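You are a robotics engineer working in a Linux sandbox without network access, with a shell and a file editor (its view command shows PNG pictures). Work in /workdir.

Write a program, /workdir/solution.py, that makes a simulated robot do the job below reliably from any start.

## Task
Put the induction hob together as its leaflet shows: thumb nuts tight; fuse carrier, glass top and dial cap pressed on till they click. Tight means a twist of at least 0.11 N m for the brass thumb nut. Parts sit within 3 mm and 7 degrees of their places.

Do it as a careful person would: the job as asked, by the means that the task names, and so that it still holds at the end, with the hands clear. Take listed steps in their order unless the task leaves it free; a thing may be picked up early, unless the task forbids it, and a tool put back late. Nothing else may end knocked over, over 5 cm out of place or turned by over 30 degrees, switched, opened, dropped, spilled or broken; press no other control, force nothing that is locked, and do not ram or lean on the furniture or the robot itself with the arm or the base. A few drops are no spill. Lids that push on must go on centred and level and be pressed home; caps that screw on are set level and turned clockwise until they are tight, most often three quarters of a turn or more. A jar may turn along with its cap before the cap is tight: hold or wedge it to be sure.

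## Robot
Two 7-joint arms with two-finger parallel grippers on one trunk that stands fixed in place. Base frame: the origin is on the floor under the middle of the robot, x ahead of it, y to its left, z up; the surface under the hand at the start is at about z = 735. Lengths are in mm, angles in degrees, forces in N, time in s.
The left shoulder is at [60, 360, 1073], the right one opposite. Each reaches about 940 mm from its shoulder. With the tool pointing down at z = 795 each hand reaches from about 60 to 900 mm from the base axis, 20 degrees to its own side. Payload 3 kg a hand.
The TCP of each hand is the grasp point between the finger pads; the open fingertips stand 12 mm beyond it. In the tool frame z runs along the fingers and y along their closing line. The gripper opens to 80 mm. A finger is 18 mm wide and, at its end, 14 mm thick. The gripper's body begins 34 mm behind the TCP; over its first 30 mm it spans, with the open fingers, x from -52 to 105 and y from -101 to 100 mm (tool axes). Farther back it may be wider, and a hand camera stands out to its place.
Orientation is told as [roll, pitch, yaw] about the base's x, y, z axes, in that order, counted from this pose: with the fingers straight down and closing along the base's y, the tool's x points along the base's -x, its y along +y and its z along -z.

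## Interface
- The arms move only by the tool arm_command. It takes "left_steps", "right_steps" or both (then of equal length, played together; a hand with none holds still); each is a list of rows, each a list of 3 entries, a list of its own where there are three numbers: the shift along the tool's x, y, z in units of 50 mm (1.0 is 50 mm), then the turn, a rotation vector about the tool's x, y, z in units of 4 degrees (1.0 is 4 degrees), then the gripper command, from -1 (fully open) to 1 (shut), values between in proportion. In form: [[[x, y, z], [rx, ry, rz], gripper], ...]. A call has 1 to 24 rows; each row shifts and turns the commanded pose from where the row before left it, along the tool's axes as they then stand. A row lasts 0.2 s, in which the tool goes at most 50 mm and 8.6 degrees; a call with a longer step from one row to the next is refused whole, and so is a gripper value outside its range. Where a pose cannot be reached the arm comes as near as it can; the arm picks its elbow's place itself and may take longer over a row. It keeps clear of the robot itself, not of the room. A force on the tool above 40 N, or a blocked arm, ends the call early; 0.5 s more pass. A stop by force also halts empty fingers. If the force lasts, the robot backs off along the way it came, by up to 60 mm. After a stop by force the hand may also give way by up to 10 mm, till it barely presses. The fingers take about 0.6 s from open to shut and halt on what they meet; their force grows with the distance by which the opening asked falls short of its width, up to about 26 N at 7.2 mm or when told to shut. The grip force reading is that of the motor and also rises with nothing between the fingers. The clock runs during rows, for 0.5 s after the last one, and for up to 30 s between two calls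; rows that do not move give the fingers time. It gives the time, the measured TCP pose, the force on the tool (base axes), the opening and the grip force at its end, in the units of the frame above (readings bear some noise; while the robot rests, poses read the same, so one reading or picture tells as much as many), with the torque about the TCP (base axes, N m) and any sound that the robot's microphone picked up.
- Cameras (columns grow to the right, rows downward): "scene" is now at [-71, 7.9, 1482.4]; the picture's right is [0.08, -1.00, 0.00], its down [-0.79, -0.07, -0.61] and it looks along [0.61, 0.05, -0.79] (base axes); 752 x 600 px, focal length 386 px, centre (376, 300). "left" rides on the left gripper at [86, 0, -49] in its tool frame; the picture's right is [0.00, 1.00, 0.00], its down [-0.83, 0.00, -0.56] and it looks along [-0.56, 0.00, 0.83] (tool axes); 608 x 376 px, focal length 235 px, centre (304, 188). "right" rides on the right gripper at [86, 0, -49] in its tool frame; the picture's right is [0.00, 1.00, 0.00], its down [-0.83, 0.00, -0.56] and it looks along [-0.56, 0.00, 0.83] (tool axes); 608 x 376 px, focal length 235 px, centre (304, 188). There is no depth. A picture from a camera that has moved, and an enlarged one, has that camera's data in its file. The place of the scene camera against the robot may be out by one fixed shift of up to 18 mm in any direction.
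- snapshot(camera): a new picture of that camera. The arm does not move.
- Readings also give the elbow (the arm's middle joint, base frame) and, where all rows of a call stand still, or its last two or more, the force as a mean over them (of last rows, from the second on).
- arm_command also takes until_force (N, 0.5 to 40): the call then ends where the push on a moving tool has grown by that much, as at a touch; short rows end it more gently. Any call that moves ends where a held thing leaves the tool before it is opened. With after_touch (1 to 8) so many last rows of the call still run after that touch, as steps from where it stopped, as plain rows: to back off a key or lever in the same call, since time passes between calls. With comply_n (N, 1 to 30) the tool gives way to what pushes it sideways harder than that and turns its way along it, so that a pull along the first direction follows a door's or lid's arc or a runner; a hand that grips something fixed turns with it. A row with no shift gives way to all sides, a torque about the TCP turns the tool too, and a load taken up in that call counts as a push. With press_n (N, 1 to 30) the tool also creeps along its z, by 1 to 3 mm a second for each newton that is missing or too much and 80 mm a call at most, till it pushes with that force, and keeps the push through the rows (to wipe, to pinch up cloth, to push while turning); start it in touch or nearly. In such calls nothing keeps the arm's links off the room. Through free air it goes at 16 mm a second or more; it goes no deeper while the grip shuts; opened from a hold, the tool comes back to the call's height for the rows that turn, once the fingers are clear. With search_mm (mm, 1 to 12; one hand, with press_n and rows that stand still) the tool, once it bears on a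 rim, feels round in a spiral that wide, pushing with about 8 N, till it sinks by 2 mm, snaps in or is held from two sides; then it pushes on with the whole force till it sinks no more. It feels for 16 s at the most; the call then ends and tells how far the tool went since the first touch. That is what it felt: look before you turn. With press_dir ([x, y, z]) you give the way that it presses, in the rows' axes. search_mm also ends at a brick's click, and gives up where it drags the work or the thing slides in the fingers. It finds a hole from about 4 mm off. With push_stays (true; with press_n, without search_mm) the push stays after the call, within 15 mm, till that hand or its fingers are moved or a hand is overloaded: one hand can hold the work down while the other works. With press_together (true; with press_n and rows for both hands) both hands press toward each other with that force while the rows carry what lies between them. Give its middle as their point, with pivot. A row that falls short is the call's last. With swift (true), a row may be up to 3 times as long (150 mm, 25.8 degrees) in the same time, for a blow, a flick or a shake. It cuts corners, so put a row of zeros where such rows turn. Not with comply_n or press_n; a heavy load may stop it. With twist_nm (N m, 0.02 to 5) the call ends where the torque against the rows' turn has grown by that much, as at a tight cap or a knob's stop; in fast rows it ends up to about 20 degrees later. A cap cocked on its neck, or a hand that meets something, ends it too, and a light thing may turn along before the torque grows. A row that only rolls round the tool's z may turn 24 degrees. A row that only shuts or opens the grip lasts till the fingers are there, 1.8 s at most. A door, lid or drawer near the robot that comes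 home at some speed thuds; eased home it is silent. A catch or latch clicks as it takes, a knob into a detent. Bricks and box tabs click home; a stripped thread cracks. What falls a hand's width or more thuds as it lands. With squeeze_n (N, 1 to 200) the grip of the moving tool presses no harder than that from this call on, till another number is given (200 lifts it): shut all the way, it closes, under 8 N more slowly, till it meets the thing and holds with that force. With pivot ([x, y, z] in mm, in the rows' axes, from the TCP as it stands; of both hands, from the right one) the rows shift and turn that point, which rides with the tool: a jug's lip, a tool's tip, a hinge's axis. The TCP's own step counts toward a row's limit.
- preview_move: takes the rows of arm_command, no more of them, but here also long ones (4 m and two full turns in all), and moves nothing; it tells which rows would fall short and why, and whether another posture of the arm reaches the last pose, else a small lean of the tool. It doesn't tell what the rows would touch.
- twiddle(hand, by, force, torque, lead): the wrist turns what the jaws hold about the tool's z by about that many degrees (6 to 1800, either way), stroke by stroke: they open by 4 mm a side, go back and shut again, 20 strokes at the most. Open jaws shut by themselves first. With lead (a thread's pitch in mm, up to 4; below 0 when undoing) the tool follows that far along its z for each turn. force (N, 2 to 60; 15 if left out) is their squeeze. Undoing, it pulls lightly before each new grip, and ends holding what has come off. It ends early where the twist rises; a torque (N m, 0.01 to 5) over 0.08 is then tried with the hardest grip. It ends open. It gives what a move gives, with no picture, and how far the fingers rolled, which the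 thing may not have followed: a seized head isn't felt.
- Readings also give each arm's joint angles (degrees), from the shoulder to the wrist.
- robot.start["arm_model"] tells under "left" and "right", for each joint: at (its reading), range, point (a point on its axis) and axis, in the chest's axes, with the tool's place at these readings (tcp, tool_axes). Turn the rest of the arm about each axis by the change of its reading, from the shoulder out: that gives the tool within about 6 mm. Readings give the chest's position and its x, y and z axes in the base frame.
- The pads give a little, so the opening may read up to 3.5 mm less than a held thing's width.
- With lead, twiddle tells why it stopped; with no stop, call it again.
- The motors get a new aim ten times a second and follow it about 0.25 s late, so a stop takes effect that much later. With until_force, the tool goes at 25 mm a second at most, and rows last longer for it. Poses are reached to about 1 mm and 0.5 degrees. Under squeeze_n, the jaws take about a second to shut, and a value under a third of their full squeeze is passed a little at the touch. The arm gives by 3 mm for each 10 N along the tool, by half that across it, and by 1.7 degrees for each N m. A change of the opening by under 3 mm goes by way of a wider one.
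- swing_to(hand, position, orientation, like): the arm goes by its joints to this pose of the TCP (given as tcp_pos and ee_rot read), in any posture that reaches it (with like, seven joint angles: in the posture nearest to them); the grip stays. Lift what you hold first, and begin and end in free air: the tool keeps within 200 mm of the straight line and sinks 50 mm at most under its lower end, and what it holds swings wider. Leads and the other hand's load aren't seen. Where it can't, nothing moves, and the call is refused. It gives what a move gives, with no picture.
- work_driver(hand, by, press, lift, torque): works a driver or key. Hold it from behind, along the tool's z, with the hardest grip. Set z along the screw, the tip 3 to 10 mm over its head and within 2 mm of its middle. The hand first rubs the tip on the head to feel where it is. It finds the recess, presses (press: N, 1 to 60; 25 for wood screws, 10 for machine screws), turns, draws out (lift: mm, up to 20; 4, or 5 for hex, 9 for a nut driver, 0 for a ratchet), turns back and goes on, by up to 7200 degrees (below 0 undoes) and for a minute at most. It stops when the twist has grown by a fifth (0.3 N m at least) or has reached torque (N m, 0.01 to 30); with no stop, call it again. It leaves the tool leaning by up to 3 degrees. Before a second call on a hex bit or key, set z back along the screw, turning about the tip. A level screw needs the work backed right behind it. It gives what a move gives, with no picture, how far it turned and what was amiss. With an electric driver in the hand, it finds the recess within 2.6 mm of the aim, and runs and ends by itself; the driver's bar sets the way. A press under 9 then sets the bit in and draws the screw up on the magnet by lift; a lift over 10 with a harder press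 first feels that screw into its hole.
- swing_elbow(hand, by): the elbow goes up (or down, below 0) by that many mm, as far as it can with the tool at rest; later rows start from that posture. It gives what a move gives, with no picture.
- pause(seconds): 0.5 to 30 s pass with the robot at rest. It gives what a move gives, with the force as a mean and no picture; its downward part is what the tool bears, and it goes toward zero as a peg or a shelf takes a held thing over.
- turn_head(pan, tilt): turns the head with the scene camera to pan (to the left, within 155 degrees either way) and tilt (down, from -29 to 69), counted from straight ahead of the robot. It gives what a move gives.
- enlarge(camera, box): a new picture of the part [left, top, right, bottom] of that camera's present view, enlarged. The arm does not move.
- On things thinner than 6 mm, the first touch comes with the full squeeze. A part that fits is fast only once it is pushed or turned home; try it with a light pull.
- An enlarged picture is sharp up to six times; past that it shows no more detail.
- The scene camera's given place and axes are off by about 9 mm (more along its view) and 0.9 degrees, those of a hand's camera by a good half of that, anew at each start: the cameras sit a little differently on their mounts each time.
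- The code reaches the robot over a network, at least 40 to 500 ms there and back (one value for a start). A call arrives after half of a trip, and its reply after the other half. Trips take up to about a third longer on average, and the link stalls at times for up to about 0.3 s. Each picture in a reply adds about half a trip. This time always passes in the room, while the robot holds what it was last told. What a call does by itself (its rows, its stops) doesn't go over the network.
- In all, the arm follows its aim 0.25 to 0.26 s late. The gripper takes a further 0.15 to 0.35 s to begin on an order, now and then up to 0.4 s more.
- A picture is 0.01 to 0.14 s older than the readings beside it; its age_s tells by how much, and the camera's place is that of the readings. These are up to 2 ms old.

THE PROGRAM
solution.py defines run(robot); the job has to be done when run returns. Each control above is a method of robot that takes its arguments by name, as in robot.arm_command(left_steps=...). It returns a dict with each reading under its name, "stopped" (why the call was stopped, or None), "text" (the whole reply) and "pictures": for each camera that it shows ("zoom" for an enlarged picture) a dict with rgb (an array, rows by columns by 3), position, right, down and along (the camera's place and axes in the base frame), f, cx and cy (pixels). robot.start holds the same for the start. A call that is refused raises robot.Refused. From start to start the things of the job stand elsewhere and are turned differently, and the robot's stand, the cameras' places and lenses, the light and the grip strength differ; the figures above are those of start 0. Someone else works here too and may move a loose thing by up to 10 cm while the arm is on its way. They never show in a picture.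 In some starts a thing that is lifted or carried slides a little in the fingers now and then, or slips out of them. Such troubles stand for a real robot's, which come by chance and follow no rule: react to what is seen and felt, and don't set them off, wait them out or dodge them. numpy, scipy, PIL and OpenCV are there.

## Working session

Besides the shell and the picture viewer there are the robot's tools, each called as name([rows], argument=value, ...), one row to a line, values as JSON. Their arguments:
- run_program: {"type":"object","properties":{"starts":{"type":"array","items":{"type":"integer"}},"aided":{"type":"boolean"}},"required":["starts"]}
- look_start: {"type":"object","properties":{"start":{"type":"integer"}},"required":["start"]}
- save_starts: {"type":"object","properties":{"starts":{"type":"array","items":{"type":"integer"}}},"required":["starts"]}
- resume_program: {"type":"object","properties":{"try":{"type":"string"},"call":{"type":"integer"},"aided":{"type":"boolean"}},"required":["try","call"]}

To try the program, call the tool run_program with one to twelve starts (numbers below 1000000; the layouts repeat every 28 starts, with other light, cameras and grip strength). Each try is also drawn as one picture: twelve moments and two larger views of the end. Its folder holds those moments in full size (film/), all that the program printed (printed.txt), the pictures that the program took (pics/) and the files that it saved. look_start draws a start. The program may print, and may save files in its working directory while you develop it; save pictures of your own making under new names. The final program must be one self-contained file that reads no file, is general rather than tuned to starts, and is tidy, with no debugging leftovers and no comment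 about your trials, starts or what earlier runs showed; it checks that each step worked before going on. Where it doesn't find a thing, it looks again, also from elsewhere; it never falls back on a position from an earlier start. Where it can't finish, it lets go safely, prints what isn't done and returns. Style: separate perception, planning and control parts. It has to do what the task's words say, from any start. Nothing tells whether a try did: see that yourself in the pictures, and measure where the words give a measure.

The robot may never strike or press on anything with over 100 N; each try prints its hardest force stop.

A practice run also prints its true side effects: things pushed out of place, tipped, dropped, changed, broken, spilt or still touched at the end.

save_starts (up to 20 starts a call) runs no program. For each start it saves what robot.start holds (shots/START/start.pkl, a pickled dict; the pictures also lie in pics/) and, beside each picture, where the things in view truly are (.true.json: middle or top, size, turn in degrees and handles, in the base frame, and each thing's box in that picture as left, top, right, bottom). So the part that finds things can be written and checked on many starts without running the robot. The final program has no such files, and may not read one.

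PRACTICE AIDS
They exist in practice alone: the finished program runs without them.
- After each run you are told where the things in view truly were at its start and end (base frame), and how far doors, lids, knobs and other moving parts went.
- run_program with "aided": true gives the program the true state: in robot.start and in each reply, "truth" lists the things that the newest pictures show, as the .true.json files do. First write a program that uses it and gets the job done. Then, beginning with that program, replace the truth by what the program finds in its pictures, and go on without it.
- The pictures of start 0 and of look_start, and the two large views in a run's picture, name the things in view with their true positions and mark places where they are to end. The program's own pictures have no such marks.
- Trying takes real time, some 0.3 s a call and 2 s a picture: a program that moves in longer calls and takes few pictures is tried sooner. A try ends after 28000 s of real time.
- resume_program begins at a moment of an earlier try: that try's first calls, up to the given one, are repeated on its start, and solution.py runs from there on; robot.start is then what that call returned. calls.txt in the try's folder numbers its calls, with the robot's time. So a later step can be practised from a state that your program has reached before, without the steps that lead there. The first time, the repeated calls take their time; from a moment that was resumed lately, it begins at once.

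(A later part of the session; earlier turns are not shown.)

```bash
cd /workdir; cat src/k_hand.py; cat src/z_job.py
```

```text
# ======================================================================================
# Control: one hand's moves, grips and pictures
# ======================================================================================

class Trouble(Exception):
    """A step did not go as planned."""


class Lost(Trouble):
    """A thing is not where it was thought to be; it is to be looked for near a pose."""

    def __init__(self, body, near=None):
        super().__init__(f"the {body.kind} is not where it was")
        self.body, self.near = body, apply(body.pose if near is None else near, body.shape.centre)


class Link:
    """Passes calls to the robot, and keeps its newest readings and the sounds that it heard."""

    def __init__(self, robot):
        self.robot, self.readings, self.sounds = robot, robot.start, []

    def call(self, name, **arguments):
        try:
            reply = getattr(self.robot, name)(**arguments)
        except self.robot.Refused as refusal:
            raise Trouble(f"{name} was refused: {refusal}") from refusal
        if "left_tcp_pos" in reply:
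            self.readings = reply
        self.sounds += [line for line in reply["text"].splitlines() if line.startswith("heard")]
        return reply

    def clicked(self):
        return any("click" in sound or "snap" in sound for sound in self.sounds)


def fell_short(reply):
    return "out of reach" in reply["text"]


class Hand:
    def __init__(self, link, side):
        self.link, self.side = link, side
        start = link.robot.start
        self.reach = Reach(side, start["arm_model"][side], start["chest position"])
        self.mount, self.bias = Mount(), np.zeros(3)
        self.asked = 80.0
        self.load = self.grip = self.hold = None  # the body held, the grip on it, and its pose in the tool's frame

    def reading(self, name):
        return np.array(self.link.readings[f"{self.side}_{name}"], float)

    @property
    def tool(self):
        """The tool's pose, in the same terms as the poses of this hand's camera."""
        rotation = Rotation.from_euler("xyz", self.reading("ee_rot"), degrees=True).as_matrix()
        return pose_of(self.reading("tcp_pos") - self.bias, rotation @ TOOL_DOWN)

    @property
    def opening(self):
        return float(self.reading("gripper_width"))

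    def spans(self, width):
        """Whether the shut fingers have something of that width between them."""
        return max(0.6, width - 4.5) < self.opening < width + 3

    def row(self, shift=(0, 0, 0), rotvec=(0, 0, 0)):
        return [[float(v) / 50 for v in shift], [float(np.degrees(v)) / 4 for v in rotvec], 1 - self.asked / 40]

    def rows(self, path, step=48.0, count=1):
        """Rows that lead from the present pose through the path; count is the least number for each leg."""
        rows, last = [], self.tool
        for goal in path:
            pieces = max(distance(last, goal) / step, angle_between(last, goal) / min(8.4, step / 2))
            pieces, start = max(count, int(np.ceil(pieces))), last
            for share in np.arange(1, pieces + 1) / pieces:
                pose = blend(start, goal, share)
                change = inverse(last) @ pose
                rows.append(self.row(change[:3, 3], to_rotvec(change[:3, :3])))
                last = pose
        return rows

    def play(self, rows, **options):
        """Plays the rows, up to the first call that ends early, and gives the last reply."""
        for first in range(0, len(rows), 24):
            reply = self.link.call("arm_command", **{f"{self.side}_steps": rows[first:first + 24]}, **options)
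            self.check_load()
            if reply["stopped"] or fell_short(reply):
                break
        return reply

    def check_load(self):
        if self.load and self.opening < max(0.6, self.grip.handle.width / 4):
            body, self.load = self.load, None
            raise Lost(body, self.tool @ self.hold)

    def move(self, *path, step=48.0):
        """Moves through free air."""
        reply = self.play(self.rows(path, step))
        if reply["stopped"]:
            raise Trouble(f"the {self.side} hand was stopped on its way")
        if fell_short(reply) and distance(self.tool, path[-1]) > 2:
            self.reach.barred.append(path[-1])
            raise Trouble(f"the {self.side} arm does not reach its goal")

    def feel(self, goal, step, force):
        """Moves till it meets that force; whether it did."""
        reply = self.play(self.rows([goal], step), until_force=force)
        if fell_short(reply) and distance(self.tool, goal) > 2:
            self.reach.barred.append(goal)
            raise Trouble(f"the {self.side} arm does not reach its goal")
        return bool(reply["stopped"])

    def push(self, force, **options):
        """Presses straight down with that force."""
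        down = self.tool[:3, :3].T @ -UP
        return self.play([self.row()] * 6, press_n=force, press_dir=down.tolist(), **options)

    def jaws(self, opening, **options):
        self.asked = float(np.clip(opening, 0, 80))
        self.play([self.row()], **options)

    def descend(self, goal, fine=0.3):
        """Comes down on the goal in steps, each of which corrects the last, and ends in line with it."""
        for height in (9, 3, 1.2, 0.5, 0):
            aim = raised(goal, height)
            if self.tool[2, 3] > aim[2, 3] or height == 0:
                here = raised(self.tool, aim[2, 3] - self.tool[2, 3])
                self.move(blend(here, aim, 0.7 if distance(here, aim) < 1 else 1.0), step=20)
                if height < 2 and np.linalg.norm((self.tool - goal)[:2, 3]) < fine and angle_between(self.tool, goal) < fine:
                    return

    def rise(self, height, step=48.0):
        """Goes straight up, as far as the arm can."""
        self.play(self.rows([raised(self.tool, height)], step))

    def travel(self, goal, relief, points=None, level=False):
        """Goes to the goal over everything in between; points are those of the load, in the tool's frame."""
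        own = [hand_points(round(opening))[::2] for opening in (self.opening, self.asked)]
        points = np.vstack(own if points is None else [*own, points])
        route = plan_route(self.reach, self.tool, self.reading("joint angles"), goal, points, relief, level)
        if route is None or (level and not route[2]):
            self.reach.barred.append(goal)
            raise Trouble(f"the {self.side} hand finds no way to its goal")
        path, posture, smooth = route
        step, over = 30.0 if self.load else 48.0, path[max(0, len(path) - 2)]
        if self.play(self.rows(path[:-1] or path if smooth else path[:1], step))["stopped"]:
            raise Trouble(f"the {self.side} hand was stopped on its way")
        if distance(self.tool, over) > 12 or angle_between(self.tool, over) > 4:
            self.reach.barred.append(goal)
            if level:
                raise Trouble(f"the {self.side} arm can't keep its load level")
            self.swing(over, posture, relief)
            self.reach.barred.pop()
        if distance(self.tool, goal) > 4 or angle_between(self.tool, goal) > 2:
            self.move(goal, step=step)

    def swing(self, goal, posture, relief):
        """Goes by the joints, high above the table, where rows can't follow."""
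        high = relief.table.z + 370
        over = raised(goal, max(0.0, high - goal[2, 3]))
        self.rise(max(0.0, high - self.tool[2, 3]))
        angles = Rotation.from_matrix(over[:3, :3] @ TOOL_DOWN).as_euler("xyz", degrees=True)
        self.link.call("swing_to", hand=self.side, position=(over[:3, 3] + self.bias).tolist(), orientation=angles.tolist(),
                       like=(self.reach.solve(over) or posture).joints.tolist())
        self.check_load()

    def picture(self, data):
        picture = Picture(data, self.mount)
        picture.screens = [Body("hand", picture.stated @ inverse(CAMERA_IN_TOOL), hand_shape(round(self.opening)))]
        return picture

    def snapshot(self):
        picture = self.picture(self.link.call("snapshot", camera=self.side)["pictures"][self.side])
        self.bias = self.bias + 0.6 * (self.tool - picture.screens[0].pose)[:3, 3]
        return picture

    def enlarge(self, whole, points, most=5.0):
        """An enlarged picture of the part of the whole view that holds the points."""
        size = np.array(whole.rgb.shape[1::-1])
        pixels = np.clip(whole.project(points), 0, size)
        extent = np.ceil(size * np.clip(((np.ptp(pixels, axis=0) + 4) / size).max(), 1 / most, 1))
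        corner = np.clip(np.round((pixels.min(0) + pixels.max(0) - extent) / 2), 0, size - extent)
        box_ = [int(v) for v in (*corner, *(corner + extent))]
        return self.picture(self.link.call("enlarge", camera=self.side, box=box_)["pictures"]["zoom"])

    def pictures(self, points, margin=8.0):
        """The whole view and, if the points take up little of it, an enlarged picture of them."""
        whole = self.snapshot()
        points = np.vstack([points + margin * heading(angle) for angle in range(0, 360, 90)])
        extent = np.ptp(np.clip(whole.project(points), 0, whole.rgb.shape[1::-1]), axis=0)
        small = 0 < (extent / whole.rgb.shape[1::-1]).max() < 0.7
        return [whole, self.enlarge(whole, points)] if small else [whole]


# ======================================================================================
# The job, in the leaflet's order
# ======================================================================================

class Job:
    """The base is filled while it stands on the glass, where both hands reach it; then it goes back on the table."""
    SHIFT = 62.0  # how far the glass can be moved along its rest
    TRIES = 6

    def __init__(self, crew):
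        self.crew, self.scene = crew, crew.scene
        self.finder = Finder(crew)
        self.handler, self.pair = Handler(crew, self.finder), Pair(crew, self.finder)
        self.base, self.glass, self.rest = map(self.scene.first, ("base", "glass", "rest"))
        self.parts = {}  # the part of each seat that has been begun
        self.fastened, self.checked = set(), set()  # the seats that have clicked or come tight; those found right
        self.shifts, self.cleared = [0.0, self.SHIFT, -self.SHIFT], False

    def undone(self):
        return [seat for seat in LEAFLET if seat not in self.checked or self.parts[seat] not in self.scene.parents]

    def next_step(self):
        """The step that is due, with its arguments; None when all is done."""
        seat = next(iter(self.undone()), None)
        on_table = self.base.pose[2, 3] < self.scene.table.z + 10 and not self.handler.holder(self.base)
        on_glass = not on_table and not self.handler.holder(self.base)
        if seat is None:
            return None
        if not self.cleared:
            return self.clear_round_glass,
        if seat is LEAFLET[0] and not on_glass:
            return self.raise_base,
        if seat.kind == "glass":
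            return (self.close, seat) if on_table else (self.lower_base,)
        return self.mount, seat

    def run(self):
        """Does step after step; after trouble it sets things right and does the step that is then due."""
        troubles, lost = collections.Counter(), []
        while step := self.next_step():
            try:
                if lost:
                    self.empty_hands()
                    self.finder.find_again(lost[-1].body, lost[-1].near)
                    lost.pop()
                else:
                    step[0](*step[1:])
            except Trouble as trouble:
                troubles[step] += 1
                if troubles[step] == self.TRIES:
                    raise
                lost += [trouble] * isinstance(trouble, Lost)
                self.back_off()

    def back_off(self):
        if self.pair.grips:
            self.pair.release()
        for hand in self.crew.hands:
            if hand.tool[2, 3] < self.scene.table.z + 180:
                hand.rise(50, 10)

    def empty_hands(self):
        for hand in self.crew.hands:
            if hand.load:
                self.handler.put_aside(hand.load)

    def stack(self, shift):
        """The glass, that far along its rest, and the base on top of it."""
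        home = raised(self.rest.pose, SHAPES["rest"].high[2])
        return [Body("glass", home @ pose_of((shift, 0, 0))), Body("base", raised(home, SHAPES["glass"].high[2]))]

    def working_shift(self):
        """Where the glass is to lie while it bears the base, so that the base can afterwards be set down beside it."""
        glass, base = self.stack(0.0)
        relief = Relief(self.scene.table, [glass, *self.scene.without(self.glass, self.base, *self.scene.loose())])
        return self.SHIFT if plan_stand(self.crew.reaches, base.pose, glass.pose, relief) is None else 0.0

    def working_relief(self, body, *others):
        """The relief as it will be with the base on the glass, without that body."""
        return Relief(self.scene.table, [*self.scene.without(body, self.glass, self.base), *self.stack(self.working_shift), *others])

    def crowded(self):
        """The parts that the hands could not take once the base is on the glass."""
        near = [body for body in self.scene.loose() if distance(body.pose, self.rest.pose) < 330]
        return [body for body in near if not can_take(holds_of(self.crew.reaches, body.kind, 28), body.pose, self.working_relief(body))]

    def clear_away(self, body):
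        """Moves a part to a place where the glass and the base will not be in the way."""
        swept = [self.stack(shift)[0] for shift in (self.SHIFT, -self.SHIFT)]
        later = self.working_relief(body, Body("base", self.base.pose), *swept)
        self.handler.put_aside(body, later=later)

    def shift_glass(self, shift):
        crew, scene = self.crew, self.scene
        if abs(apply(inverse(self.rest.pose), self.glass.pose[:3, 3])[0] - shift) < 12:
            return
        goal = glass_on_rest(self.rest.pose, shift, Relief(scene.table, [self.base]))
        for body in scene.loose():
            if overlap(body, Body("glass", raised(goal, -1))) > 0:
                self.clear_away(body)
        self.pair.lay(self.glass, goal)

    def clear_round_glass(self):
        """Gets the parts out from under the glass and from close beside it; the glass is shifted to uncover them."""
        crew, scene = self.crew, self.scene
        self.empty_hands()
        while self.shifts and (scene.missing() or self.crowded()):
            shift = self.shifts[0]
            self.shift_glass(shift)
            for across in (-80, 0, 80) if shift else ():
                if scene.missing():
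                    spot = apply(self.rest.pose, (-np.sign(shift) * 135, across, 8))
                    scene.bodies += self.finder.inspect(spot, scene.missing(), scene.bodies, 210, 65)
            for body in self.crowded():
                if can_take(holds_of(crew.reaches, body.kind), body.pose, crew.relief(body)):
                    self.clear_away(body)
            self.shifts.pop(0)
        self.shift_glass(self.working_shift)
        self.cleared = True

    def raise_base(self):
        goals = [self.glass.pose @ pose_of((-self.working_shift, 0, SHAPES["glass"].high[2]))]
        self.handler.set_down(*self.handler.fetch(self.base, goals))

    def part_for(self, seat):
        if seat not in self.parts:
            free = [body for body in self.scene.loose(seat.kind) if body not in self.parts.values()]
            if not free:
                self.finder.search(self.finder.overview())
                raise Trouble(f"the {seat.kind} has not been found")
            self.parts[seat] = free[0]
        return self.parts[seat]

    def mount(self, seat):
        """Puts one part on, fastens it and checks it."""
        handler, body, hand = self.handler, self.part_for(seat), None
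        if not handler.holder(body):
            self.empty_hands()
        self.checked.discard(seat)
        self.crew.link.sounds.clear()
        if body not in self.scene.parents:
            self.fastened.discard(seat)
            hand = handler.seat(body, seat)
            if seat.fastening != "thread":
                handler.let_go(hand, 45)
        if seat.fastening and seat not in self.fastened:
            hand = handler.tighten(body, seat, hand) if seat.fastening == "thread" else self.click(body, seat, hand)
            self.fastened.add(seat)
        off, turned = handler.error(body, seat, hand)
        if not seat.fastening and (off > 1.4 or turned > 3):
            off, turned = handler.error(body, seat, handler.press(body, 7, hand))
        if off > 2.4 or turned > 5.5:
            if seat.fastening:
                self.fastened.discard(seat)
            else:
                del self.scene.parents[body]
            raise Trouble(f"the {seat.kind} does not sit right")
        self.checked.add(seat)

    def click(self, body, seat, hand):
        """Presses a part that has not clicked yet; if it then neither clicks nor sits right, it is to be put on anew."""
        if not self.crew.link.clicked():
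            hand = self.handler.press(body, 29, hand)
        if not self.crew.link.clicked() and self.handler.error(body, seat, hand)[0] > 1:
            del self.scene.parents[body]
            raise Trouble(f"the {seat.kind} does not click")
        return hand

    def lower_base(self):
        """Takes the filled base to the table; the cap is moved if it lies in the way."""
        crew, caps = self.crew, self.scene.loose("cap")
        self.empty_hands()
        plans = (plan_stand(crew.reaches, self.base.pose, self.glass.pose, crew.relief(self.base, *gone)) for gone in ([], caps))
        goal = next((plan for plan in plans if plan is not None), None)
        if goal is None:
            raise Trouble("there is no place on the table for the base")
        for cap in caps:
            later = Relief(self.scene.table, [*self.scene.without(cap), Body("glass", raised(goal, 38))])
            if later.room(cap.cloud + 3 * UP) < 6:
                self.handler.put_aside(cap, later=later)
        self.pair.lay(self.base, goal)

    def close(self, seat):
        """Puts the glass on; from then on the dial's shaft is looked for on the glass."""
        scene, link = self.scene, self.crew.link
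        self.pair.put_on(self.glass, seat)
        if not link.clicked() and distance(self.glass.pose, self.base.pose @ seat.pose) < 7:
            self.handler.press(self.glass, 29)
        if not link.clicked():
            raise Trouble("the glass does not click")
        self.glass.pose = flat_pose(*self.glass.pose[:2, 3], (self.base.pose @ seat.pose)[2, 3], yaw_of(self.glass.pose))
        shaft = Body("shaft", self.glass.pose @ SHAFT_ON_GLASS)
        scene.bodies.append(shaft)
        scene.parents.update({self.glass: self.base, shaft: self.glass})
        self.parts[seat] = self.glass
        self.checked.add(seat)


def run(robot):
    crew, job = Crew(robot), None
    try:
        Survey(crew).run()
        job = Job(crew)
        job.run()
    except Trouble as trouble:
        print(f"Gave up: {trouble}. Not done:", ", ".join(seat.kind for seat in (job.undone() if job else LEAFLET)))
        if job:
            with contextlib.suppress(Trouble):
                job.back_off()
                job.empty_hands()
    for hand in crew.hands:
        with contextlib.suppress(Trouble):
            crew.park(hand)
```

```bash
cd /workdir; cat src/l_look.py src/m_handle.py
```

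```text
# ======================================================================================
# Control: looking with the hands' cameras
# ======================================================================================

class Crew:
    """The two hands and what they know. One hand works at a time, while the other waits aside."""
    TABLE_HEIGHT, TALLEST = 735.0, 280.0

    def __init__(self, robot):
        self.link = Link(robot)
        self.hands = [Hand(self.link, side) for side in ("left", "right")]
        self.reaches = [hand.reach for hand in self.hands]
        self.scene = Scene(find_table([Picture(robot.start["pictures"]["scene"], Mount())], self.TABLE_HEIGHT))
        self.scene.bodies += [Body("column", pose_of(reach.shoulder - 360 * UP)) for reach in self.reaches]
        self.surveyed = False
        self._relief = None, None

    def relief(self, *without):
        bodies = self.scene.without(*without, *(hand.load for hand in self.hands if hand.load))
        state = [self.surveyed, self.scene.table, *(np.round(b.pose[:3] * (100, 100, 100, 2)).tobytes() for b in bodies)]
        if state != self._relief[0]:
            self._relief = state, Relief(self.scene.table, bodies, 0 if self.surveyed else self.TALLEST)
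        return self._relief[1]

    def park(self, hand):
        sign = hand.reach.sign
        aside = hand.reach.from_polar((550, -12 * sign, self.TABLE_HEIGHT + 600, 0, 0, 33 * sign))
        if distance(hand.tool, aside) > 40:
            hand.asked = 80.0
            hand.travel(aside, self.relief())
            if abs(hand.reading("joint angles")[2]) > 80:
                with contextlib.suppress(Trouble):
                    hand.swing(aside, hand.reach.solve(aside), self.relief())

    def use(self, reach):
        """The hand of that arm, once the other one is out of its way."""
        for hand in self.hands:
            if hand.reach is not reach:
                self.park(hand)
        return self.hands[self.reaches.index(reach)]

    def view(self, point, far, hands=None, **options):
        """Brings the hand that can do it best to look at a point; None if neither can."""
        for _ in range(3):
            plans = [(plan_view(hand.reach, point, far, self.relief(), hand.tool, **options), hand) for hand in hands or self.hands]
            plans = [(plan.cost + hand.reach.span(point) / 400, plan.tool, hand) for plan, hand in plans if plan]
            if not plans:
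                break
            _, tool, hand = min(plans, key=lambda plan: plan[0])
            self.use(hand.reach).asked = 80.0
            try:
                hand.travel(tool, self.relief())
                return hand
            except Trouble:
                hand.reach.barred.append(tool)
        return None


class Finder:
    """Looks for the things that are missing or have been moved."""

    def __init__(self, crew):
        self.crew, self.scene = crew, crew.scene

    def overview(self, **options):
        """Pictures of the whole table from high above."""
        crew, points, pictures = self.crew, [], []
        for point in self.scene.table.grid(330):
            reach = min(crew.reaches, key=lambda arm: arm.span(point))
            point = point - max(0.0, reach.span(point) - 800) * unit((point - reach.shoulder) * (1, 1, 0))
            if all(np.linalg.norm(point - other) > 130 for _, other in points):
                points.append((crew.reaches.index(reach), point))
        for side, point in sorted(points, key=lambda item: (item[0], item[1][0])):
            hand = crew.view(point, 400, [crew.hands[side]], **options)
            if hand:
                pictures.append(hand.snapshot())
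        return pictures

    def search(self, pictures):
        """Adds the missing parts that the pictures show, with a close look at the small and the doubtful ones."""
        scene = self.scene
        evidences = [Evidence(picture, scene.table) for picture in pictures]
        merits = recognise(scene.missing(), evidences, scene.bodies, scene.floor, least=0.2)
        sure = [body for body in merits if merits[body] > 0.55 and body.shape.radius > 38]
        scene.bodies += sure
        spots = [body.centre for body in merits if body not in sure]
        spots += [apply(body.pose, (x, 0, 16)) for body in scene.bodies if body.kind == "rack" for x in (0, -55, 55)]
        inspected = []
        for spot in (spots + odd_spots(evidences, scene.table, scene.bodies))[:22]:
            if scene.missing() and not scene.explains(spot) and all(np.linalg.norm(spot - other) > 25 for other in inspected):
                inspected.append(spot)
                scene.bodies += self.inspect(spot, scene.missing(), scene.bodies)

    def inspect(self, spot, kinds, known, far=190, about=60, sought=None, again=True):
        """The things of these kinds that a close look at a spot shows; one at the picture's edge gets a look of its own.

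        A thing that is sought after it was lost may lie in any way.
        """
        hand = self.crew.view(spot, far)
        if hand is None:
            return []
        picture, floor = hand.pictures(spot[None], about)[-1], functools.partial(self.scene.floor, body=sought)
        ways = tumbles if sought and sought.shape.radius < 80 else attitudes
        found = recognise(kinds, [Evidence(picture, self.scene.table)], known, floor, ways, 0.35)
        whole = [body for body in found if picture.shows(body.cloud).mean() > (0.9 if again else 0.6)]
        for body in found:
            if again and body not in whole:
                others = self.inspect(body.centre, [body.kind], known + whole, far, about, sought, False)
                whole += [other for other in others if np.linalg.norm(other.centre - body.centre) < body.shape.radius + 10]
        return whole

    def confirm(self, body, pictures):
        """Fits a thing at rest anew, before it is touched."""
        scene = self.scene
        if not scene.refit(body, pictures, scene.belief(body), (6, 3, 1.5, 0.7, 0.4), 0.58, scene.variants(body)):
            raise Lost(body)

    def follow(self, carrier, pictures):
        """Fits the base, or the glass on it, anew; it may have been nudged."""
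        scene = self.scene
        if not scene.refit(carrier, pictures, Belief((5, 5, 1.5, 0.2, 0.2, 3)), least=0.55):
            starts = [shifted(carrier.pose, 12 * heading(angle)) for angle in range(0, 360, 90)]
            if not scene.refit(carrier, pictures, Belief((15, 15, 0.3, 0.05, 0.05, 8)), (10, 5, 2.5, 1.2, 0.5), starts=starts):
                raise Lost(scene.first("base"))

    def find_again(self, body, near):
        """Looks for a thing, with all that rides on it, in ever wider circles."""
        scene, kind = self.scene, body.kind
        scene.parents.pop(body, None)
        known, large = scene.without(body), body.shape.radius > 100
        if len(scene.family(body)) > 1:
            kind, SHAPES["assembly"] = "assembly", scene.whole(body)

        def looks():
            middle = np.array([*near[:2], scene.floor(near, body) + 10])
            yield middle, 340 if large else 240, 200
            yield from ((middle + 85 * heading(a), 300 if large else 210, 110) for a in (45, 135, 225, 315))
            evidences = [Evidence(picture, scene.table) for picture in self.overview()]
            likely = recognise([kind], evidences, known, functools.partial(scene.floor, body=body), least=0.2)
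            spots = [other.centre for other in likely] + odd_spots(evidences, scene.table, known)
            yield from ((spot, 190 + body.shape.radius, 60 + body.shape.radius) for spot in spots[:10])

        for spot, far, about in looks():
            found = self.inspect(spot, [kind], known, far, about, body)
            if found:
                return scene.move(body, found[0].pose)
        raise Trouble(f"the {body.kind} is not to be found")


class Survey:
    """Finds the table and everything on it, and calibrates the hands' cameras on the way."""

    def __init__(self, crew):
        self.crew, self.pictures = crew, []

    def run(self):
        crew, scene = self.crew, self.crew.scene
        for hand in crew.hands:
            picture = hand.snapshot()
            calibrate_on_fingers(hand.enlarge(picture, picture.screens[0].cloud))
        self.pictures = Finder(crew).overview(lowest=scene.table.z + crew.TALLEST + 45)
        scene.table = find_table(self.pictures, scene.table.z, scene.table)
        evidences = [Evidence(picture, scene.table) for picture in self.pictures]
        for kind, height in (("glass", SHAPES["rest"].high[2]), ("base", 0)):
            found = recognise([kind], evidences, scene.bodies, lambda _: scene.table.z + height, least=0.15)
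            if not found:
                raise Trouble(f"the {kind} is not to be seen")
            scene.bodies += found
        for evidence in evidences:
            evidence.explain(scene.bodies)
        leaflet = find_leaflet(evidences, scene.table)
        if leaflet:
            fit({leaflet: LYING}, self.pictures, scene.bodies, (6, 3, 1.5))
            scene.bodies.append(leaflet)
        crew.surveyed = True
        self.calibrate()
        scene.bodies.append(Body("rest", raised(scene.first("glass").pose, -SHAPES["rest"].high[2])))
        scene.bodies += recognise(["coil", "main board", "key board", "rack"], evidences, scene.bodies, scene.floor)
        Finder(crew).search(self.pictures[:len(evidences)])

    def calibrate(self):
        """Each hand looks at the glass from several sides; that fixes its camera's mount and the table's height."""
        crew, scene = self.crew, self.crew.scene
        glass, base = scene.first("glass"), scene.first("base")
        for hand in crew.hands:
            for facing, far, along, slant in ((90, 290, 0, 14), (0, 200, 60, 0), (0, 270, 0, 42), (-90, 290, -60, 28), (-150, 220, 0, 0)):
                if crew.view(apply(glass.pose, (along, 0, 30)), far, [hand], facing=-hand.reach.sign * facing, slant=slant):
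                    self.pictures.append(hand.snapshot())
        calibrate_on_glass(glass, base, self.pictures, scene.bodies, [hand.mount for hand in crew.hands])
        scene.table.pose[2, 3] = glass.pose[2, 3] - SHAPES["rest"].high[2]


# ======================================================================================
# Control: taking, carrying and seating a part
# ======================================================================================

class Handler:
    """Moves things with one hand. Each method begins from whatever state an earlier try has left."""

    def __init__(self, crew, finder):
        self.crew, self.scene, self.finder = crew, crew.scene, finder

    def holder(self, body):
        return next((hand for hand in self.crew.hands if hand.load is body), None)

    def fetch(self, body, goals, lean=90):
        """Gets a thing into a hand that can set it down at one of the goals, if need be by way of a free place."""
        crew, holds = self.crew, holds_of(self.crew.reaches, body.kind, lean)
        for _ in range(8):
            hand = self.holder(body)
            carry = hand and hand.grip.lean < lean + 8 and plan_carry([(hand.reach, hand.grip)], None, goals, crew.relief())
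            if carry:
                return hand, carry.goal
            if not hand and tipped(body.pose):
                self.set_upright(body)
            elif hand or not self.take(body, lambda: plan_carry(holds, body.pose, goals, crew.relief(body))):
                self.put_aside(body, onward(holds, goals, crew.relief(body)))
        raise Trouble(f"no grip on the {body.kind} leads to its place")

    def put_aside(self, body, next_holds=None, later=None):
        """Sets a thing down at a free place from where one of the next holds can take it; later is the relief to go by."""
        crew, hand = self.crew, self.holder(body)
        holds = [(hand.reach, hand.grip)] if hand else holds_of(crew.reaches, body.kind)
        next_holds = holds_of(crew.reaches, body.kind, 19)[:40] if next_holds is None else next_holds

        def plan(then=next_holds, attitude=np.eye(3)):
            relief = crew.relief(body)
            return plan_staging(body.kind, holds, None if hand else body.pose, relief, later or relief, then, attitude)

        if hand:
            carry = plan() or plan(holds) or plan(holds, attitude_of(unit(nearest_up(body.kind, body.pose))))
        else:
            carry = self.take(body, plan)
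        if carry is None:
            raise Trouble(f"there is no free place for the {body.kind}")
        self.set_down(self.holder(body), carry.goal)

    def set_upright(self, body):
        """Turns a part that has fallen over nearer to upright."""
        if SYMMETRY.get(body.kind) == 0 and body.pose[2, 2] < -0.95:
            reach = min(self.crew.reaches, key=lambda arm: arm.span(body.centre))
            body.pose = body.pose @ flat_pose(0, 0, 0, yaw_of(body.pose) - bearing(body.centre - reach.shoulder))
        carry = self.take(body, lambda: plan_righting(self.crew.reaches, body, self.crew.relief(body)))
        if carry is None:
            raise Trouble(f"the {body.kind} has fallen over and can't be set upright")
        self.set_down(self.holder(body), carry.goal)

    def take(self, body, plan):
        """Looks at a thing from just above, grips it and lifts it a little.

        Plan gives the carry for its present pose. That carry is the result; None if there is none.
        """
        crew = self.crew
        for _ in range(4):
            carry = plan()
            if carry is None:
                return None
            hand, planned = crew.use(carry.reach), body.pose
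            hand.asked = taking(carry.reach, carry.grip, planned, crew.relief(body))[1]
            hand.travel(raised(planned @ carry.grip.entry, 70), crew.relief())
            self.finder.confirm(body, hand.pictures(body.cloud))
            taken = taking(carry.reach, carry.grip, body.pose, crew.relief(body))
            if taken and distance(planned, body.pose) < 15 and angle_between(planned, body.pose) < 12:
                self.grasp(hand, body, carry.grip, taken[1])
                return carry
        raise Trouble(f"the {body.kind} can't be gripped")

    def grasp(self, hand, body, grip, opening):
        goal = body.pose @ grip.entry
        clear = max(8.0, body.cloud[:, 2].max() - apply(goal, (0, 0, 12))[2] + 3)
        hand.asked = opening
        hand.move(raised(goal, clear + 6))
        hand.move(raised(goal, clear))
        if hand.feel(goal, 3, 6) and distance(hand.tool, goal) > 2.5:
            hand.reach.barred.append(goal)
            raise Trouble(f"the fingers met something beside the {body.kind}")
        hand.jaws(0)
        if not hand.spans(grip.handle.width):
            hand.jaws(opening)
            raise Lost(body)
        hand.load, hand.grip, hand.hold = body, grip, inverse(grip.tool)
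        self.scene.parents.pop(body, None)
        hand.move(raised(hand.tool, 14), step=4)
        self.see_load(hand)

    def see_load(self, hand, pictures=None):
        """Finds how the load sits in the fingers, where it may have slid; whether it could be made out."""
        body, scene = hand.load, self.scene
        pictures = pictures or hand.pictures(apply(hand.tool @ hand.hold, body.shape.hull), 3)
        tool = pictures[0].screens[0].pose
        scene.move(body, tool @ hand.hold)
        firm, slid = (Belief(spread, tool[:3, :3]) for spread in ((0.6, 0.5, 0.6, 0.4, 1.0, 1.0), (3, 0.5, 3, 2, 6, 2)))
        best = scene.trial(body, body.pose, pictures, firm, (2, 1, 0.5, 0.3))
        for count, slide in enumerate(slides()):
            if best[0] > (0.68 if count else 0.88):
                break
            other = scene.trial(body, tool @ slide @ hand.hold, pictures, slid, (4, 2, 1, 0.5, 0.3))
            best = other if other[0] > best[0] + 0.04 else best
        if best[0] < 0.42:
            return False
        scene.move(body, best[1])
        hand.hold = inverse(tool) @ body.pose
        if distance(inverse(hand.hold), hand.grip.tool) > 3 or angle_between(inverse(hand.hold), hand.grip.tool) > 6:
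            hand.grip = Grip(inverse(hand.hold), hand.grip.handle)
        return True

    def bring(self, hand, pose):
        body = hand.load
        hand.travel(pose @ inverse(hand.hold), self.crew.relief(), apply(hand.hold, body.shape.cloud[::5]), body.kind == "base")

    def let_go(self, hand, height=60):
        body, grip = hand.load, hand.grip
        self.scene.move(body, hand.tool @ hand.hold)
        hand.load = None
        hand.jaws(grip.opening(2.5, False))
        hand.rise(22, 6)
        hand.rise(height - 22)

    def set_down(self, hand, goal):
        """Carries the load to a flat place."""
        body = hand.load
        self.bring(hand, raised(goal, 24))
        begin = 4 if self.see_load(hand) else 14
        tool = goal @ inverse(hand.hold)
        hand.descend(raised(tool, begin), 1.0)
        hand.feel(raised(tool, -6), 1, 5 if body.kind == "base" else 3)
        self.let_go(hand)
        self.scene.settle(body, apply(goal, body.shape.hull)[:, 2].min())
        self.finder.confirm(body, hand.pictures(body.cloud))

    def seat(self, body, seat):
        """Carries a part over its seat, lines it up by sight and lowers it; gives the hand, which still holds it."""
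        scene, parent = self.scene, self.scene.first(seat.parent)
        hand, goal = self.fetch(body, seat.poses(parent.pose), seat.lean)
        self.bring(hand, raised(goal, seat.entry + 22))
        for height in (22, 7):
            hand.descend(raised(goal, seat.entry + height) @ inverse(hand.hold), 2.0)
            goal = self.line_up(hand, seat, goal)
        for miss in misses():
            tool = shifted(goal, miss) @ inverse(hand.hold)
            hand.descend(raised(tool, seat.entry + 1.5))
            if self.lower(hand, seat, tool):
                scene.parents[body] = parent
                return hand
            hand.rise(tool[2, 3] + seat.entry + 7 - hand.tool[2, 3], 4)
            goal = self.line_up(hand, seat, goal)
        hand.rise(25, 10)
        self.put_aside(body)
        raise Trouble(f"the {body.kind} does not go into its seat")

    def line_up(self, hand, seat, goal):
        """Sees the load and its seat in the same pictures, and gives the pose that it is to have."""
        body, grip = hand.load, hand.grip
        pictures = hand.pictures(np.vstack([apply(pose, body.shape.hull) for pose in (hand.tool @ hand.hold, goal)]), 12)
        self.see_load(hand, pictures)
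        self.see_parent(seat, pictures)
        goal = seat.nearest(self.scene.first(seat.parent).pose, body.pose)
        if hand.grip is not grip and not setting(hand.reach, hand.grip, [goal], self.crew.relief()):
            raise Trouble(f"the {body.kind} has slid in the fingers")
        return goal

    def see_parent(self, seat, pictures):
        scene, parent = self.scene, self.scene.first(seat.parent)
        self.finder.follow(scene.first("glass" if parent.kind == "shaft" else "base"), pictures)
        if parent.kind == "shaft":
            scene.refit(parent, pictures, Belief((1.5, 1.5, 0.5, 0.01, 0.01, 0.01)), (1.5, 0.7, 0.4))
        elif parent.kind != "base" and not scene.refit(parent, pictures, Belief((1, 1, 0.5, 0.3, 0.3, 0.7)), (1.5, 0.7, 0.4)):
            raise Lost(parent)

    def lower(self, hand, seat, tool):
        """Lowers the load into its seat, and feels for the way in if it meets the rim; whether it has gone in."""
        def height():
            return hand.tool[2, 3] - tool[2, 3]

        for low, step, force in ((seat.entry - 3.5, 0.8, 4), (2.5, 2, 6), (-3, 1, 5)):
            if height() > low and hand.feel(raised(hand.tool, low - height()), step, force):
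                break
        if height() > seat.entry - 2.5:
            hand.push(8, search_mm=3)
        entered = height() < seat.entry - 2
        if entered and seat.fastening == "click" and not self.crew.link.clicked():
            hand.push(22)
        elif entered and not seat.fastening and height() > hand.grip.handle.short + 1.5:
            hand.push(8)
        return entered or self.crew.link.clicked()

    def tighten(self, body, seat, hand=None):
        """Screws a nut that sits on its stud down till it is tight; gives the hand that did it."""
        crew, parent = self.crew, self.scene.first(seat.parent)
        if hand is None:
            carry = plan_carry(holds_of(crew.reaches, body.kind, 0), None, seat.poses(parent.pose), crew.relief(body))
            if carry is None:
                raise Trouble(f"the {body.kind} can't be reached on its stud")
            hand = crew.use(carry.reach)
            hand.asked = carry.grip.opening(4)
            hand.travel(raised(carry.goal @ carry.grip.tool, 30), crew.relief())
            self.see_parent(seat, hand.pictures(body.cloud, 12))
        grip, hand.load = grips_of(body.kind)[0], None
        home = seat.nearest(parent.pose, hand.tool @ inverse(grip.tool)) @ grip.tool
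        over = raised(home, hand.tool[2, 3] - home[2, 3])
        if distance(hand.tool, over) > 1.2 or angle_between(hand.tool, over) > 2 or distance(over, home) > 8:
            hand.jaws(grip.opening(4))
            hand.move(over, step=4)
            hand.descend(raised(home, 4))
        hand.asked, tight = grip.opening(4), 0
        for _ in range(8):
            reply = crew.link.call("twiddle", hand=hand.side, by=120 if tight else 900, force=15, torque=1.6 * TIGHT, lead=THREAD_PITCH)
            tight = tight + 1 if "torque asked" in (reply["stopped"] or "") else 0
            if tight == 2 or (reply["stopped"] and not tight):
                break
            if hand.tool[2, 3] < home[2, 3] + 0.5:
                hand.rise(home[2, 3] + 1.5 - hand.tool[2, 3], 2)
        hand.rise(22, 6)
        hand.rise(23)
        self.scene.move(body, seat.nearest(parent.pose, body.pose))
        if tight < 2:
            raise Trouble(f"the {body.kind} does not come tight")
        return hand

    def error(self, body, seat, hand=None):
        """How far a part is from its seat, in mm and degrees, as that hand sees it or else as it looks from elsewhere."""
        scene, parent = self.scene, self.scene.first(seat.parent)
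        released = inverse(parent.pose) @ body.pose
        scene.move(body, seat.nearest(parent.pose, body.pose))
        views = (self.crew.view(body.centre, 130 + body.shape.radius, facing=facing) for facing in (0, 90, -90))
        for viewer in filter(None, itertools.chain([hand], views)):
            pictures = viewer.pictures(body.cloud, 12)
            self.see_parent(seat, pictures)
            starts = [parent.pose @ released, raised(body.pose, seat.entry)]
            if scene.refit(body, pictures, Belief((0.7, 0.7, 4, 3, 3, 3)), least=0.5, starts=starts):
                right = seat.nearest(parent.pose, body.pose)
                return distance(right, body.pose), angle_between(right, body.pose)
        raise Lost(body)

    def press(self, body, force, hand=None):
        """Presses on the middle of a thing's handle with shut fingers; gives the hand that did it."""
        crew = self.crew
        found = plan_press(crew.reaches, body, crew.relief(), hand and hand.tool)
        if found is None:
            raise Trouble(f"the {body.kind} can't be pressed")
        hand, tool = crew.use(found[0]), found[1]
        hand.asked = 0.0
        hand.travel(raised(tool, 30), crew.relief())
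        hand.move(raised(tool, 6))
        if hand.feel(raised(tool, -8), 1, 4):
            hand.push(force)
        hand.rise(45)
        hand.jaws(60)
        return hand
```

```bash
cd /workdir; cat src/n_pair.py src/e_scene.py src/c_parts.py
```

```text
class Pair:
    """Both hands, carrying the glass or the base between them by two of its corners."""
    SQUEEZES = {"glass": 22.0, "base": 28.0}
    GIVE = 0.15  # mm for each newton

    def __init__(self, crew, finder):
        self.crew, self.scene, self.finder = crew, crew.scene, finder
        self.hands, self.link = crew.hands, crew.link
        self.body = self.grips = None

    @property
    def squeeze(self):
        left, right = self.hands
        line = unit((right.tool[:3, 3] - left.tool[:3, 3]) * (1, 1, 0))
        return float((right.reading("force") - left.reading("force")) @ line / 2)

    @property
    def push(self):
        """The downward push of both hands together; below zero while they bear a weight."""
        return float(sum(hand.reading("force")[2] for hand in self.hands))

    def move(self, goals, step=25.0, count=1, **options):
        count = max(count, *(len(hand.rows([goal], step)) for hand, goal in zip(self.hands, goals)))
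        rows = {f"{hand.side}_steps": hand.rows([goal], step, count) for hand, goal in zip(self.hands, goals)}
        return self.link.call("arm_command", **rows, **options)

    @staticmethod
    def spread(tools, by):
        line = unit((tools[1][:3, 3] - tools[0][:3, 3]) * (1, 1, 0))
        return shifted(tools[0], -by * line), shifted(tools[1], by * line)

    def pictures(self):
        return [hand.snapshot() for hand in self.hands]

    def take(self, body, goal):
        """Straddles two corners of a thing, so that it can be carried to the goal, and presses them together."""
        crew, self.body = self.crew, body
        plan = plan_cradles(crew.reaches, body.kind, [body.pose, goal], crew.relief(body))
        if plan is None:
            raise Trouble(f"the hands can't hold the {body.kind} on its way")
        for hand in self.hands:
            crew.park(hand)
        for hand, tool in zip(self.hands, self.spread([body.pose @ grip for grip in plan[1]], 6)):
            hand.asked = CRADLE_OPENING
            hand.travel(raised(tool, 70), crew.relief())
        self.finder.confirm(body, self.pictures())
        wide = self.spread([body.pose @ grip for grip in plan[1]], 6)
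        self.move([raised(tool, 32) for tool in wide])
        if self.move(wide, step=4, until_force=8)["stopped"]:
            raise Trouble(f"the fingers met something beside the {body.kind}")
        self.move([hand.tool for hand in self.hands], count=9, press_n=self.SQUEEZES[body.kind], press_together=True)
        self.grips = [inverse(body.pose) @ hand.tool for hand in self.hands]
        if self.squeeze < self.SQUEEZES[body.kind] / 2:
            raise Trouble(f"the hands did not close on the {body.kind}")

    def carry(self, pose, step=20.0):
        """Carries the load in a straight line, leg by leg; the gap between the hands is trimmed to keep the squeeze."""
        body, start = self.body, self.body.pose
        legs = int(max(distance(start, pose) / 40, angle_between(start, pose) / 8)) + 1
        for leg in range(1, legs + 1):
            self.scene.move(body, blend(start, pose, leg / legs))
            goals = [body.pose @ grip for grip in self.grips]
            gap = distance(*(hand.tool for hand in self.hands)) + 2 * self.GIVE * (self.squeeze - self.SQUEEZES[body.kind])
            reply = self.move(self.spread(goals, (gap - distance(*goals)) / 2), step)
            if self.squeeze < 5:
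                raise Lost(body)
            if reply["stopped"] or fell_short(reply):
                raise Trouble(f"the hands were stopped with the {body.kind}")

    def see_load(self, pictures):
        """Finds how the load sits between the hands."""
        if self.scene.refit(self.body, pictures, Belief((3, 3, 2, 1.5, 1.5, 1)), (4, 2, 1, 0.5)):
            self.grips = [inverse(self.body.pose) @ hand.tool for hand in self.hands]

    def bring(self, goal):
        """Lifts the load over what is in its way and holds it above the goal."""
        body, relief = self.body, self.crew.relief(self.body)
        under = np.vstack([body.shape.skin * (1, 1, 0)] + [apply(grip, hand_points(CRADLE_OPENING)[::3]) for grip in self.grips])
        way = [blend(body.pose, goal, share) for share in np.linspace(0, 1, 12)]
        height = max(pose[2, 3] - relief.headroom(apply(pose, under), 6) for pose in way) + 12
        height = max(height, body.pose[2, 3] + 12, goal[2, 3] + 12)
        self.carry(raised(body.pose, 10), 4)
        self.see_load(self.pictures())
        self.carry(raised(body.pose, height - body.pose[2, 3]), 10)
        self.carry(raised(goal, height - goal[2, 3]))

    def lower(self, goal, begin, force):
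        """Lowers the load from that height over the goal till the hands push with that force, or it clicks."""
        self.link.sounds.clear()
        for height in np.arange(begin, -8, -1.5):
            self.carry(raised(goal, height), 3)
            if self.push > force or self.link.clicked():
                return

    def release(self):
        if self.grips:
            self.grips = None
            self.move(self.spread([hand.tool for hand in self.hands], 10), step=4)
        self.move([raised(hand.tool, 70) for hand in self.hands])

    def lay(self, body, goal):
        """Takes the glass or the base to another place."""
        self.take(body, goal)
        self.bring(goal)
        self.carry(raised(goal, 12), 10)
        self.see_load(self.pictures())
        self.lower(goal, 3, -2)
        self.release()
        self.scene.move(body, goal)
        self.finder.confirm(body, self.pictures())

    def put_on(self, body, seat):
        """Puts the glass on the base and presses it home."""
        base = self.scene.first(seat.parent)
        self.take(body, seat.nearest(base.pose, body.pose))
        self.bring(base.pose @ seat.pose)
        for height in (seat.entry + 8, seat.entry + 2):
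            self.carry(raised(base.pose @ seat.pose, height), 8)
            pictures = self.pictures()
            self.see_load(pictures)
            if not self.scene.refit(base, pictures, Belief((3, 3, 0.5, 0.1, 0.1, 1.5))):
                raise Lost(base)
        self.lower(base.pose @ seat.pose, seat.entry, 22)
        self.release()
        self.scene.refit(body, self.pictures(), Belief((2, 2, 4, 1.5, 1.5, 1)), (5, 2.5, 1, 0.5))


class Scene:
    """What is known of the table and the things on it."""

    def __init__(self, table):
        self.table, self.bodies = table, []
        self.parents = {}  # for each part that has been put on: the thing that it rides on

    def first(self, kind):
        return next((body for body in self.bodies if body.kind == kind), None)

    def loose(self, *kinds):
        """The parts that have not been put on yet; of all kinds if none is given."""
        kinds = kinds or [seat.kind for seat in LEAFLET if seat.kind != "glass"]
        return [body for body in self.bodies if body.kind in kinds and body not in self.parents]

    def missing(self):
        """The kinds of the parts that have not been found."""
        kinds = ["base"] + [seat.kind for seat in LEAFLET]
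        for body in self.bodies:
            if body.kind in kinds:
                kinds.remove(body.kind)
        return kinds

    def family(self, body):
        """A body and all that rides on it."""
        children = [child for child, parent in self.parents.items() if parent is body]
        return [body] + [member for child in children for member in self.family(child)]

    def without(self, *bodies):
        gone = [member for body in bodies for member in self.family(body)]
        return [body for body in self.bodies if body not in gone]

    def move(self, body, pose):
        change = pose @ inverse(body.pose)
        for member in self.family(body):
            member.pose = squared(change @ member.pose)

    def floor(self, point, body=None):
        """The height at which a thing, or the given one, would stand at this point; pegs sink into the rack."""
        decks = {"rack": 3, "glass": 30.5, "base": 7, "main board": 2, "coil": 8, "key board": 2}
        heights, rest = [self.table.z], self.first("rest")
        if body and body.kind == "glass":
            return self.table.z + rest.shape.high[2] * (point is None or np.linalg.norm((point - rest.centre)[:2]) < 125)
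        for other in self.without(body) if point is not None else ():
            deck = other.shape.bulk[0]
            if other.kind in decks and deck.gap(np.array([*apply(inverse(other.pose), point)[:2], deck.pose[2, 3]])) < 0:
                heights.append(other.pose[2, 3] + decks[other.kind])
        return max(heights)

    def whole(self, body):
        """One shape for a body and all that rides on it."""
        return Shape([replace(solid, pose=inverse(body.pose) @ member.pose @ solid.pose)
                      for member in self.family(body) for solid in member.shape.solids], body.shape.step)

    def settle(self, body, floor):
        """Lets a thing that has been released fall into the nearest attitude in which it can rest."""
        up = unit(nearest_up(body.kind, body.pose)) if tipped(body.pose) else UP
        attitude = attitude_of(body.pose[:3, :3] @ up) @ body.pose[:3, :3]
        self.move(body, resting(body.kind, attitude, np.array([*body.centre[:2], floor]), 0))

    def variants(self, body):
        """The other poses in which a thing at rest would look much the same."""
        poses = [body.pose @ change for change in lookalikes(body.kind)]
        if len(attitudes(body.kind)) > 1 and not tipped(body.pose):
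            spot = np.array([*body.centre[:2], self.floor(body.centre, body)])
            poses += [resting(body.kind, attitude, spot, yaw_of(body.pose) + half) for attitude in attitudes(body.kind)
                      for half in ((0, 180) if attitude[2, 2] < 1 else (0,))]
        return poses

    def explains(self, point):
        """Whether a known thing is at this point; things may stand in the rack, though."""
        return any(body.shape.gap(apply(inverse(body.pose), point)) < 5 for body in self.bodies if body.kind != "rack")

    def belief(self, body, shift=20.0, turned=20.0):
        """How far a thing at rest may be from where it is thought to be."""
        tippy = len(attitudes(body.kind)) > 1 or tilt_of(body.pose) > 1
        height = 3.0 if tippy or body.pose[2, 3] > self.table.z + 1 else 0.3
        return Belief((shift, shift, height, *[4.0 if tippy else 0.1] * 2, turned))

    def trial(self, body, pose, pictures, belief, reaches=(3, 1.5, 0.7, 0.4)):
        """Fits a body, starting from a pose: the share of its edges that are borne out, and the pose found."""
        trial = Body(body.kind, pose)
        result = fit({trial: belief}, pictures, [other for other in self.bodies if other is not body], reaches)[trial]
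        return result.borne if result.seen > 0.04 else 0.0, trial.pose

    def refit(self, body, pictures, belief, reaches=(3, 1.5, 0.7, 0.4), least=0.42, starts=()):
        """Fits a body anew, also from other starts; it and its riders take the best pose if that is borne out."""
        borne, pose = self.trial(body, body.pose, pictures, belief, reaches)
        for start in starts:
            other = self.trial(body, start, pictures, belief, reaches)
            borne, pose = other if other[0] > borne + 0.02 else (borne, pose)
        if borne > least:
            self.move(body, pose)
        return borne > least


@dataclass(frozen=True)
class Handle:
    """Where a thing can be gripped: the middle, the heights of the fingertips and of its top, and its width."""
    x: float
    y: float
    tips: float
    top: float
    width: float
    closing: float = None  # bearing of the closing line; None where it is round
    short: float = 0.0  # how far above its seat the thing has to be let go


HANDLES = {
    "base": [Handle(*(np.array([45, -35]) + 46.7 * heading(a)[:2]), 8.2, 19, 2.6, a) for a in (142, 132, 152, 122, 162)],
    "guide": [Handle(0, 7, 10, 27, 4, 90), Handle(0, 7, 10, 27, 72, 0), Handle(0, 7, 16, 27, 4, 90)],
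    "rotor": [Handle(0, 0, 9.3, 16, 30)],
    "bracket": [Handle(0, 0, 2, 12, 34, 90), Handle(0, 0, 5.2, 12, 34)],
    "main board": [Handle(-13, -13.75, 10.5, 23.2, 17.5, 90)],
    "fuse": [Handle(0, 0, 9, 19, 30, 0), Handle(0, 0, 9, 19, 12, 90), Handle(0, 0, 14.4, 19, 30, 0)],
    "sink": [Handle(0, 0, 21, 27, 34, 90, 4.5), Handle(0, 0, 12, 27, 56, 0), Handle(0, 0, 12, 27, 34, 90)],
    "grille": [Handle(0, 0, 8, 24, 3.8, 0), Handle(0, 0, 15, 24, 3.8, 0)],
    "inlet": [Handle(0, 0, 5, 20, 23, 90), Handle(0, -6, 5, 20, 33.2, 0), Handle(0, 0, 14.4, 20, 23, 90),
              Handle(0, -3.5, 14.4, 20, 33.2, 0)],
    "coil": [Handle(0, 0, 9.3, 17, 34)],
    "sensor": [Handle(0, 0, 10, 16.6, 22)],
    "nut": [Handle(0, 0, 6.2, 12, 18)],
    "key board": [Handle(0, -8, 3.5, 13, 16, 0)],
    "display": [Handle(0, 0, 8, 18, 19.6, 0), Handle(0, 0, 14.4, 18, 37.6, 90, 3.5), Handle(0, 0, 14.4, 18, 19.6, 0)],
    "glass": [Handle(0, 0, 30.5, 30.5, 0)],
    "cap": [Handle(0, 0, 4, 16.2, 32.4)]}


@dataclass(frozen=True, eq=False)
class Seat:
    """A part's place on its parent."""
    kind: str
    parent: str
    pose: np.ndarray
    entry: float  # the height above that place at which the two first meet
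    fastening: str = None  # "click" or "thread"

    @property
    def lean(self):
        """How far the tool may lean while it puts the part on."""
        return {"thread": 0, "click": 19}.get(self.fastening, 28)

    def poses(self, parent_pose):
        """All the poses in which the part sits right."""
        period = SYMMETRY.get(self.kind, 360)
        angles = (0,) if period == 360 else (0, 180) if period == 180 else range(0, 360, 30)
        return [parent_pose @ self.pose @ flat_pose(0, 0, 0, angle) for angle in angles]

    def nearest(self, parent_pose, pose):
        """Of the poses in which the part sits right, the one nearest to the given pose."""
        place, period = parent_pose @ self.pose, SYMMETRY.get(self.kind, 360)
        yaw = yaw_of(inverse(place) @ pose)
        return place @ flat_pose(0, 0, 0, yaw if period < 90 else yaw - wrap(yaw, period))


LEAFLET = [Seat("guide", "base", pose_of((-68, 8, 7)), 9.5),
           Seat("rotor", "base", pose_of((45, -35, 8.5)), 13.5),
           Seat("bracket", "base", pose_of((45, -35, 25.5)), 8),
           Seat("main board", "base", pose_of((-50, 63, 12)), 7.3),
           Seat("fuse", "main board", pose_of((-40, 22, 2)), 7, "click"),
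           Seat("sink", "main board", pose_of((36, -12, -4)), 6),
           Seat("grille", "base", pose_of((-144.5, -55, 11.5)), 32.5),
           Seat("inlet", "base", pose_of((70, 100.1, 16)), 28),
           Seat("coil", "base", pose_of((*COIL_AT, 38)), 14),
           Seat("sensor", "coil", pose_of((0, 0, 8)), 9),
           *(Seat("nut", "base", pose_of((*stud, 42)), 10, "thread") for stud in STUDS),
           Seat("key board", "base", pose_of((121, 0, 44)), 8),
           Seat("display", "key board", pose_of((0, 30, -3.8)), 5.8),
           Seat("glass", "base", pose_of((0, 0, 37.3)), 16, "click"),
           Seat("cap", "shaft", pose_of((0, 0, 1.2)), 9.5, "click")]
SHAFT_ON_GLASS = pose_of((121, -42, 30.5))
THREAD_PITCH, TIGHT = 0.7, 0.11


def attitudes(kind):
    """The ways in which a part may stand; those on a row of pegs may also lean to either side."""
    axis, angle = {"sink": ("x", 20), "display": ("y", 31)}.get(kind, (None, 0))
    return [np.eye(3)] + ([turn(axis, angle)] if axis else [])


def attitude_of(up):
    """The least rotation that makes this direction of a thing point up."""
    axis = np.cross(up, UP)
    return from_rotvec((unit(axis) if axis.any() else heading(0)) * np.arctan2(np.linalg.norm(axis), up[2]))


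def twins(kind, up):
    """The directions of a part that look like this one when they point up."""
    return [up, up * (-1, -1, 1)] if kind in SYMMETRY else [up]


@functools.lru_cache(maxsize=None)
def balanced(kind):
    """The corners of a part, counted from the middle of its bulk."""
    shape = SHAPES[kind]
    grid = np.stack(np.meshgrid(*map(spaced, shape.low, shape.high, [1.5] * 3)), -1).reshape(-1, 3)
    return np.vstack([solid.corners for solid in shape.bulk]) - grid[shape.gap(grid) < 0.4].mean(0)


def steadiness(kind, up, way):
    """How far a part at rest may be leant that way, and still fall back."""
    heights = balanced(kind) @ unit(up)
    foot = balanced(kind)[heights < heights.min() + 0.3]
    return float(np.degrees(np.arctan2((foot @ way).max(), -heights.min())))


@functools.lru_cache(maxsize=None)
def tumbles(kind):
    """All attitudes in which a part can come to rest after a fall; round ones lie with their x axis level."""
    found = attitudes(kind)
    for plane in ConvexHull(balanced(kind)).equations:
        up = -plane[:3].round(3)
        if min(steadiness(kind, up, heading(angle) @ attitude_of(up)) for angle in range(0, 360, 15)) > 5:
            if SYMMETRY.get(kind, 360) < 90:
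                up = np.array([0, np.hypot(*up[:2]), up[2]])
            same = twins(kind, up) + (twins(kind, -up) if kind in ("nut", "grille") else [])
            if all(other[2] @ twin < 0.97 for other in found for twin in same):
                found.append(attitude_of(up))
    return found


def resting_ups(kind):
    """Each direction of a part that can point up while it lies at rest."""
    return sorted({tuple(twin.round(2)) for attitude in tumbles(kind) for twin in twins(kind, attitude[2])})


def nearest_up(kind, pose):
    return max(resting_ups(kind), key=lambda up: pose[2, :3] @ up)


def tipped(pose):
    return tilt_of(pose) > 40


def lookalikes(kind):
    """The changes of pose after which a part looks much the same."""
    if kind == "sink":
        return [pose_of((pitch, 0, 0)) for pitch in (-7.7, 7.7)]
    return [flat_pose(0, 0, 0, 180)] if kind in ("inlet", "guide") else []
```

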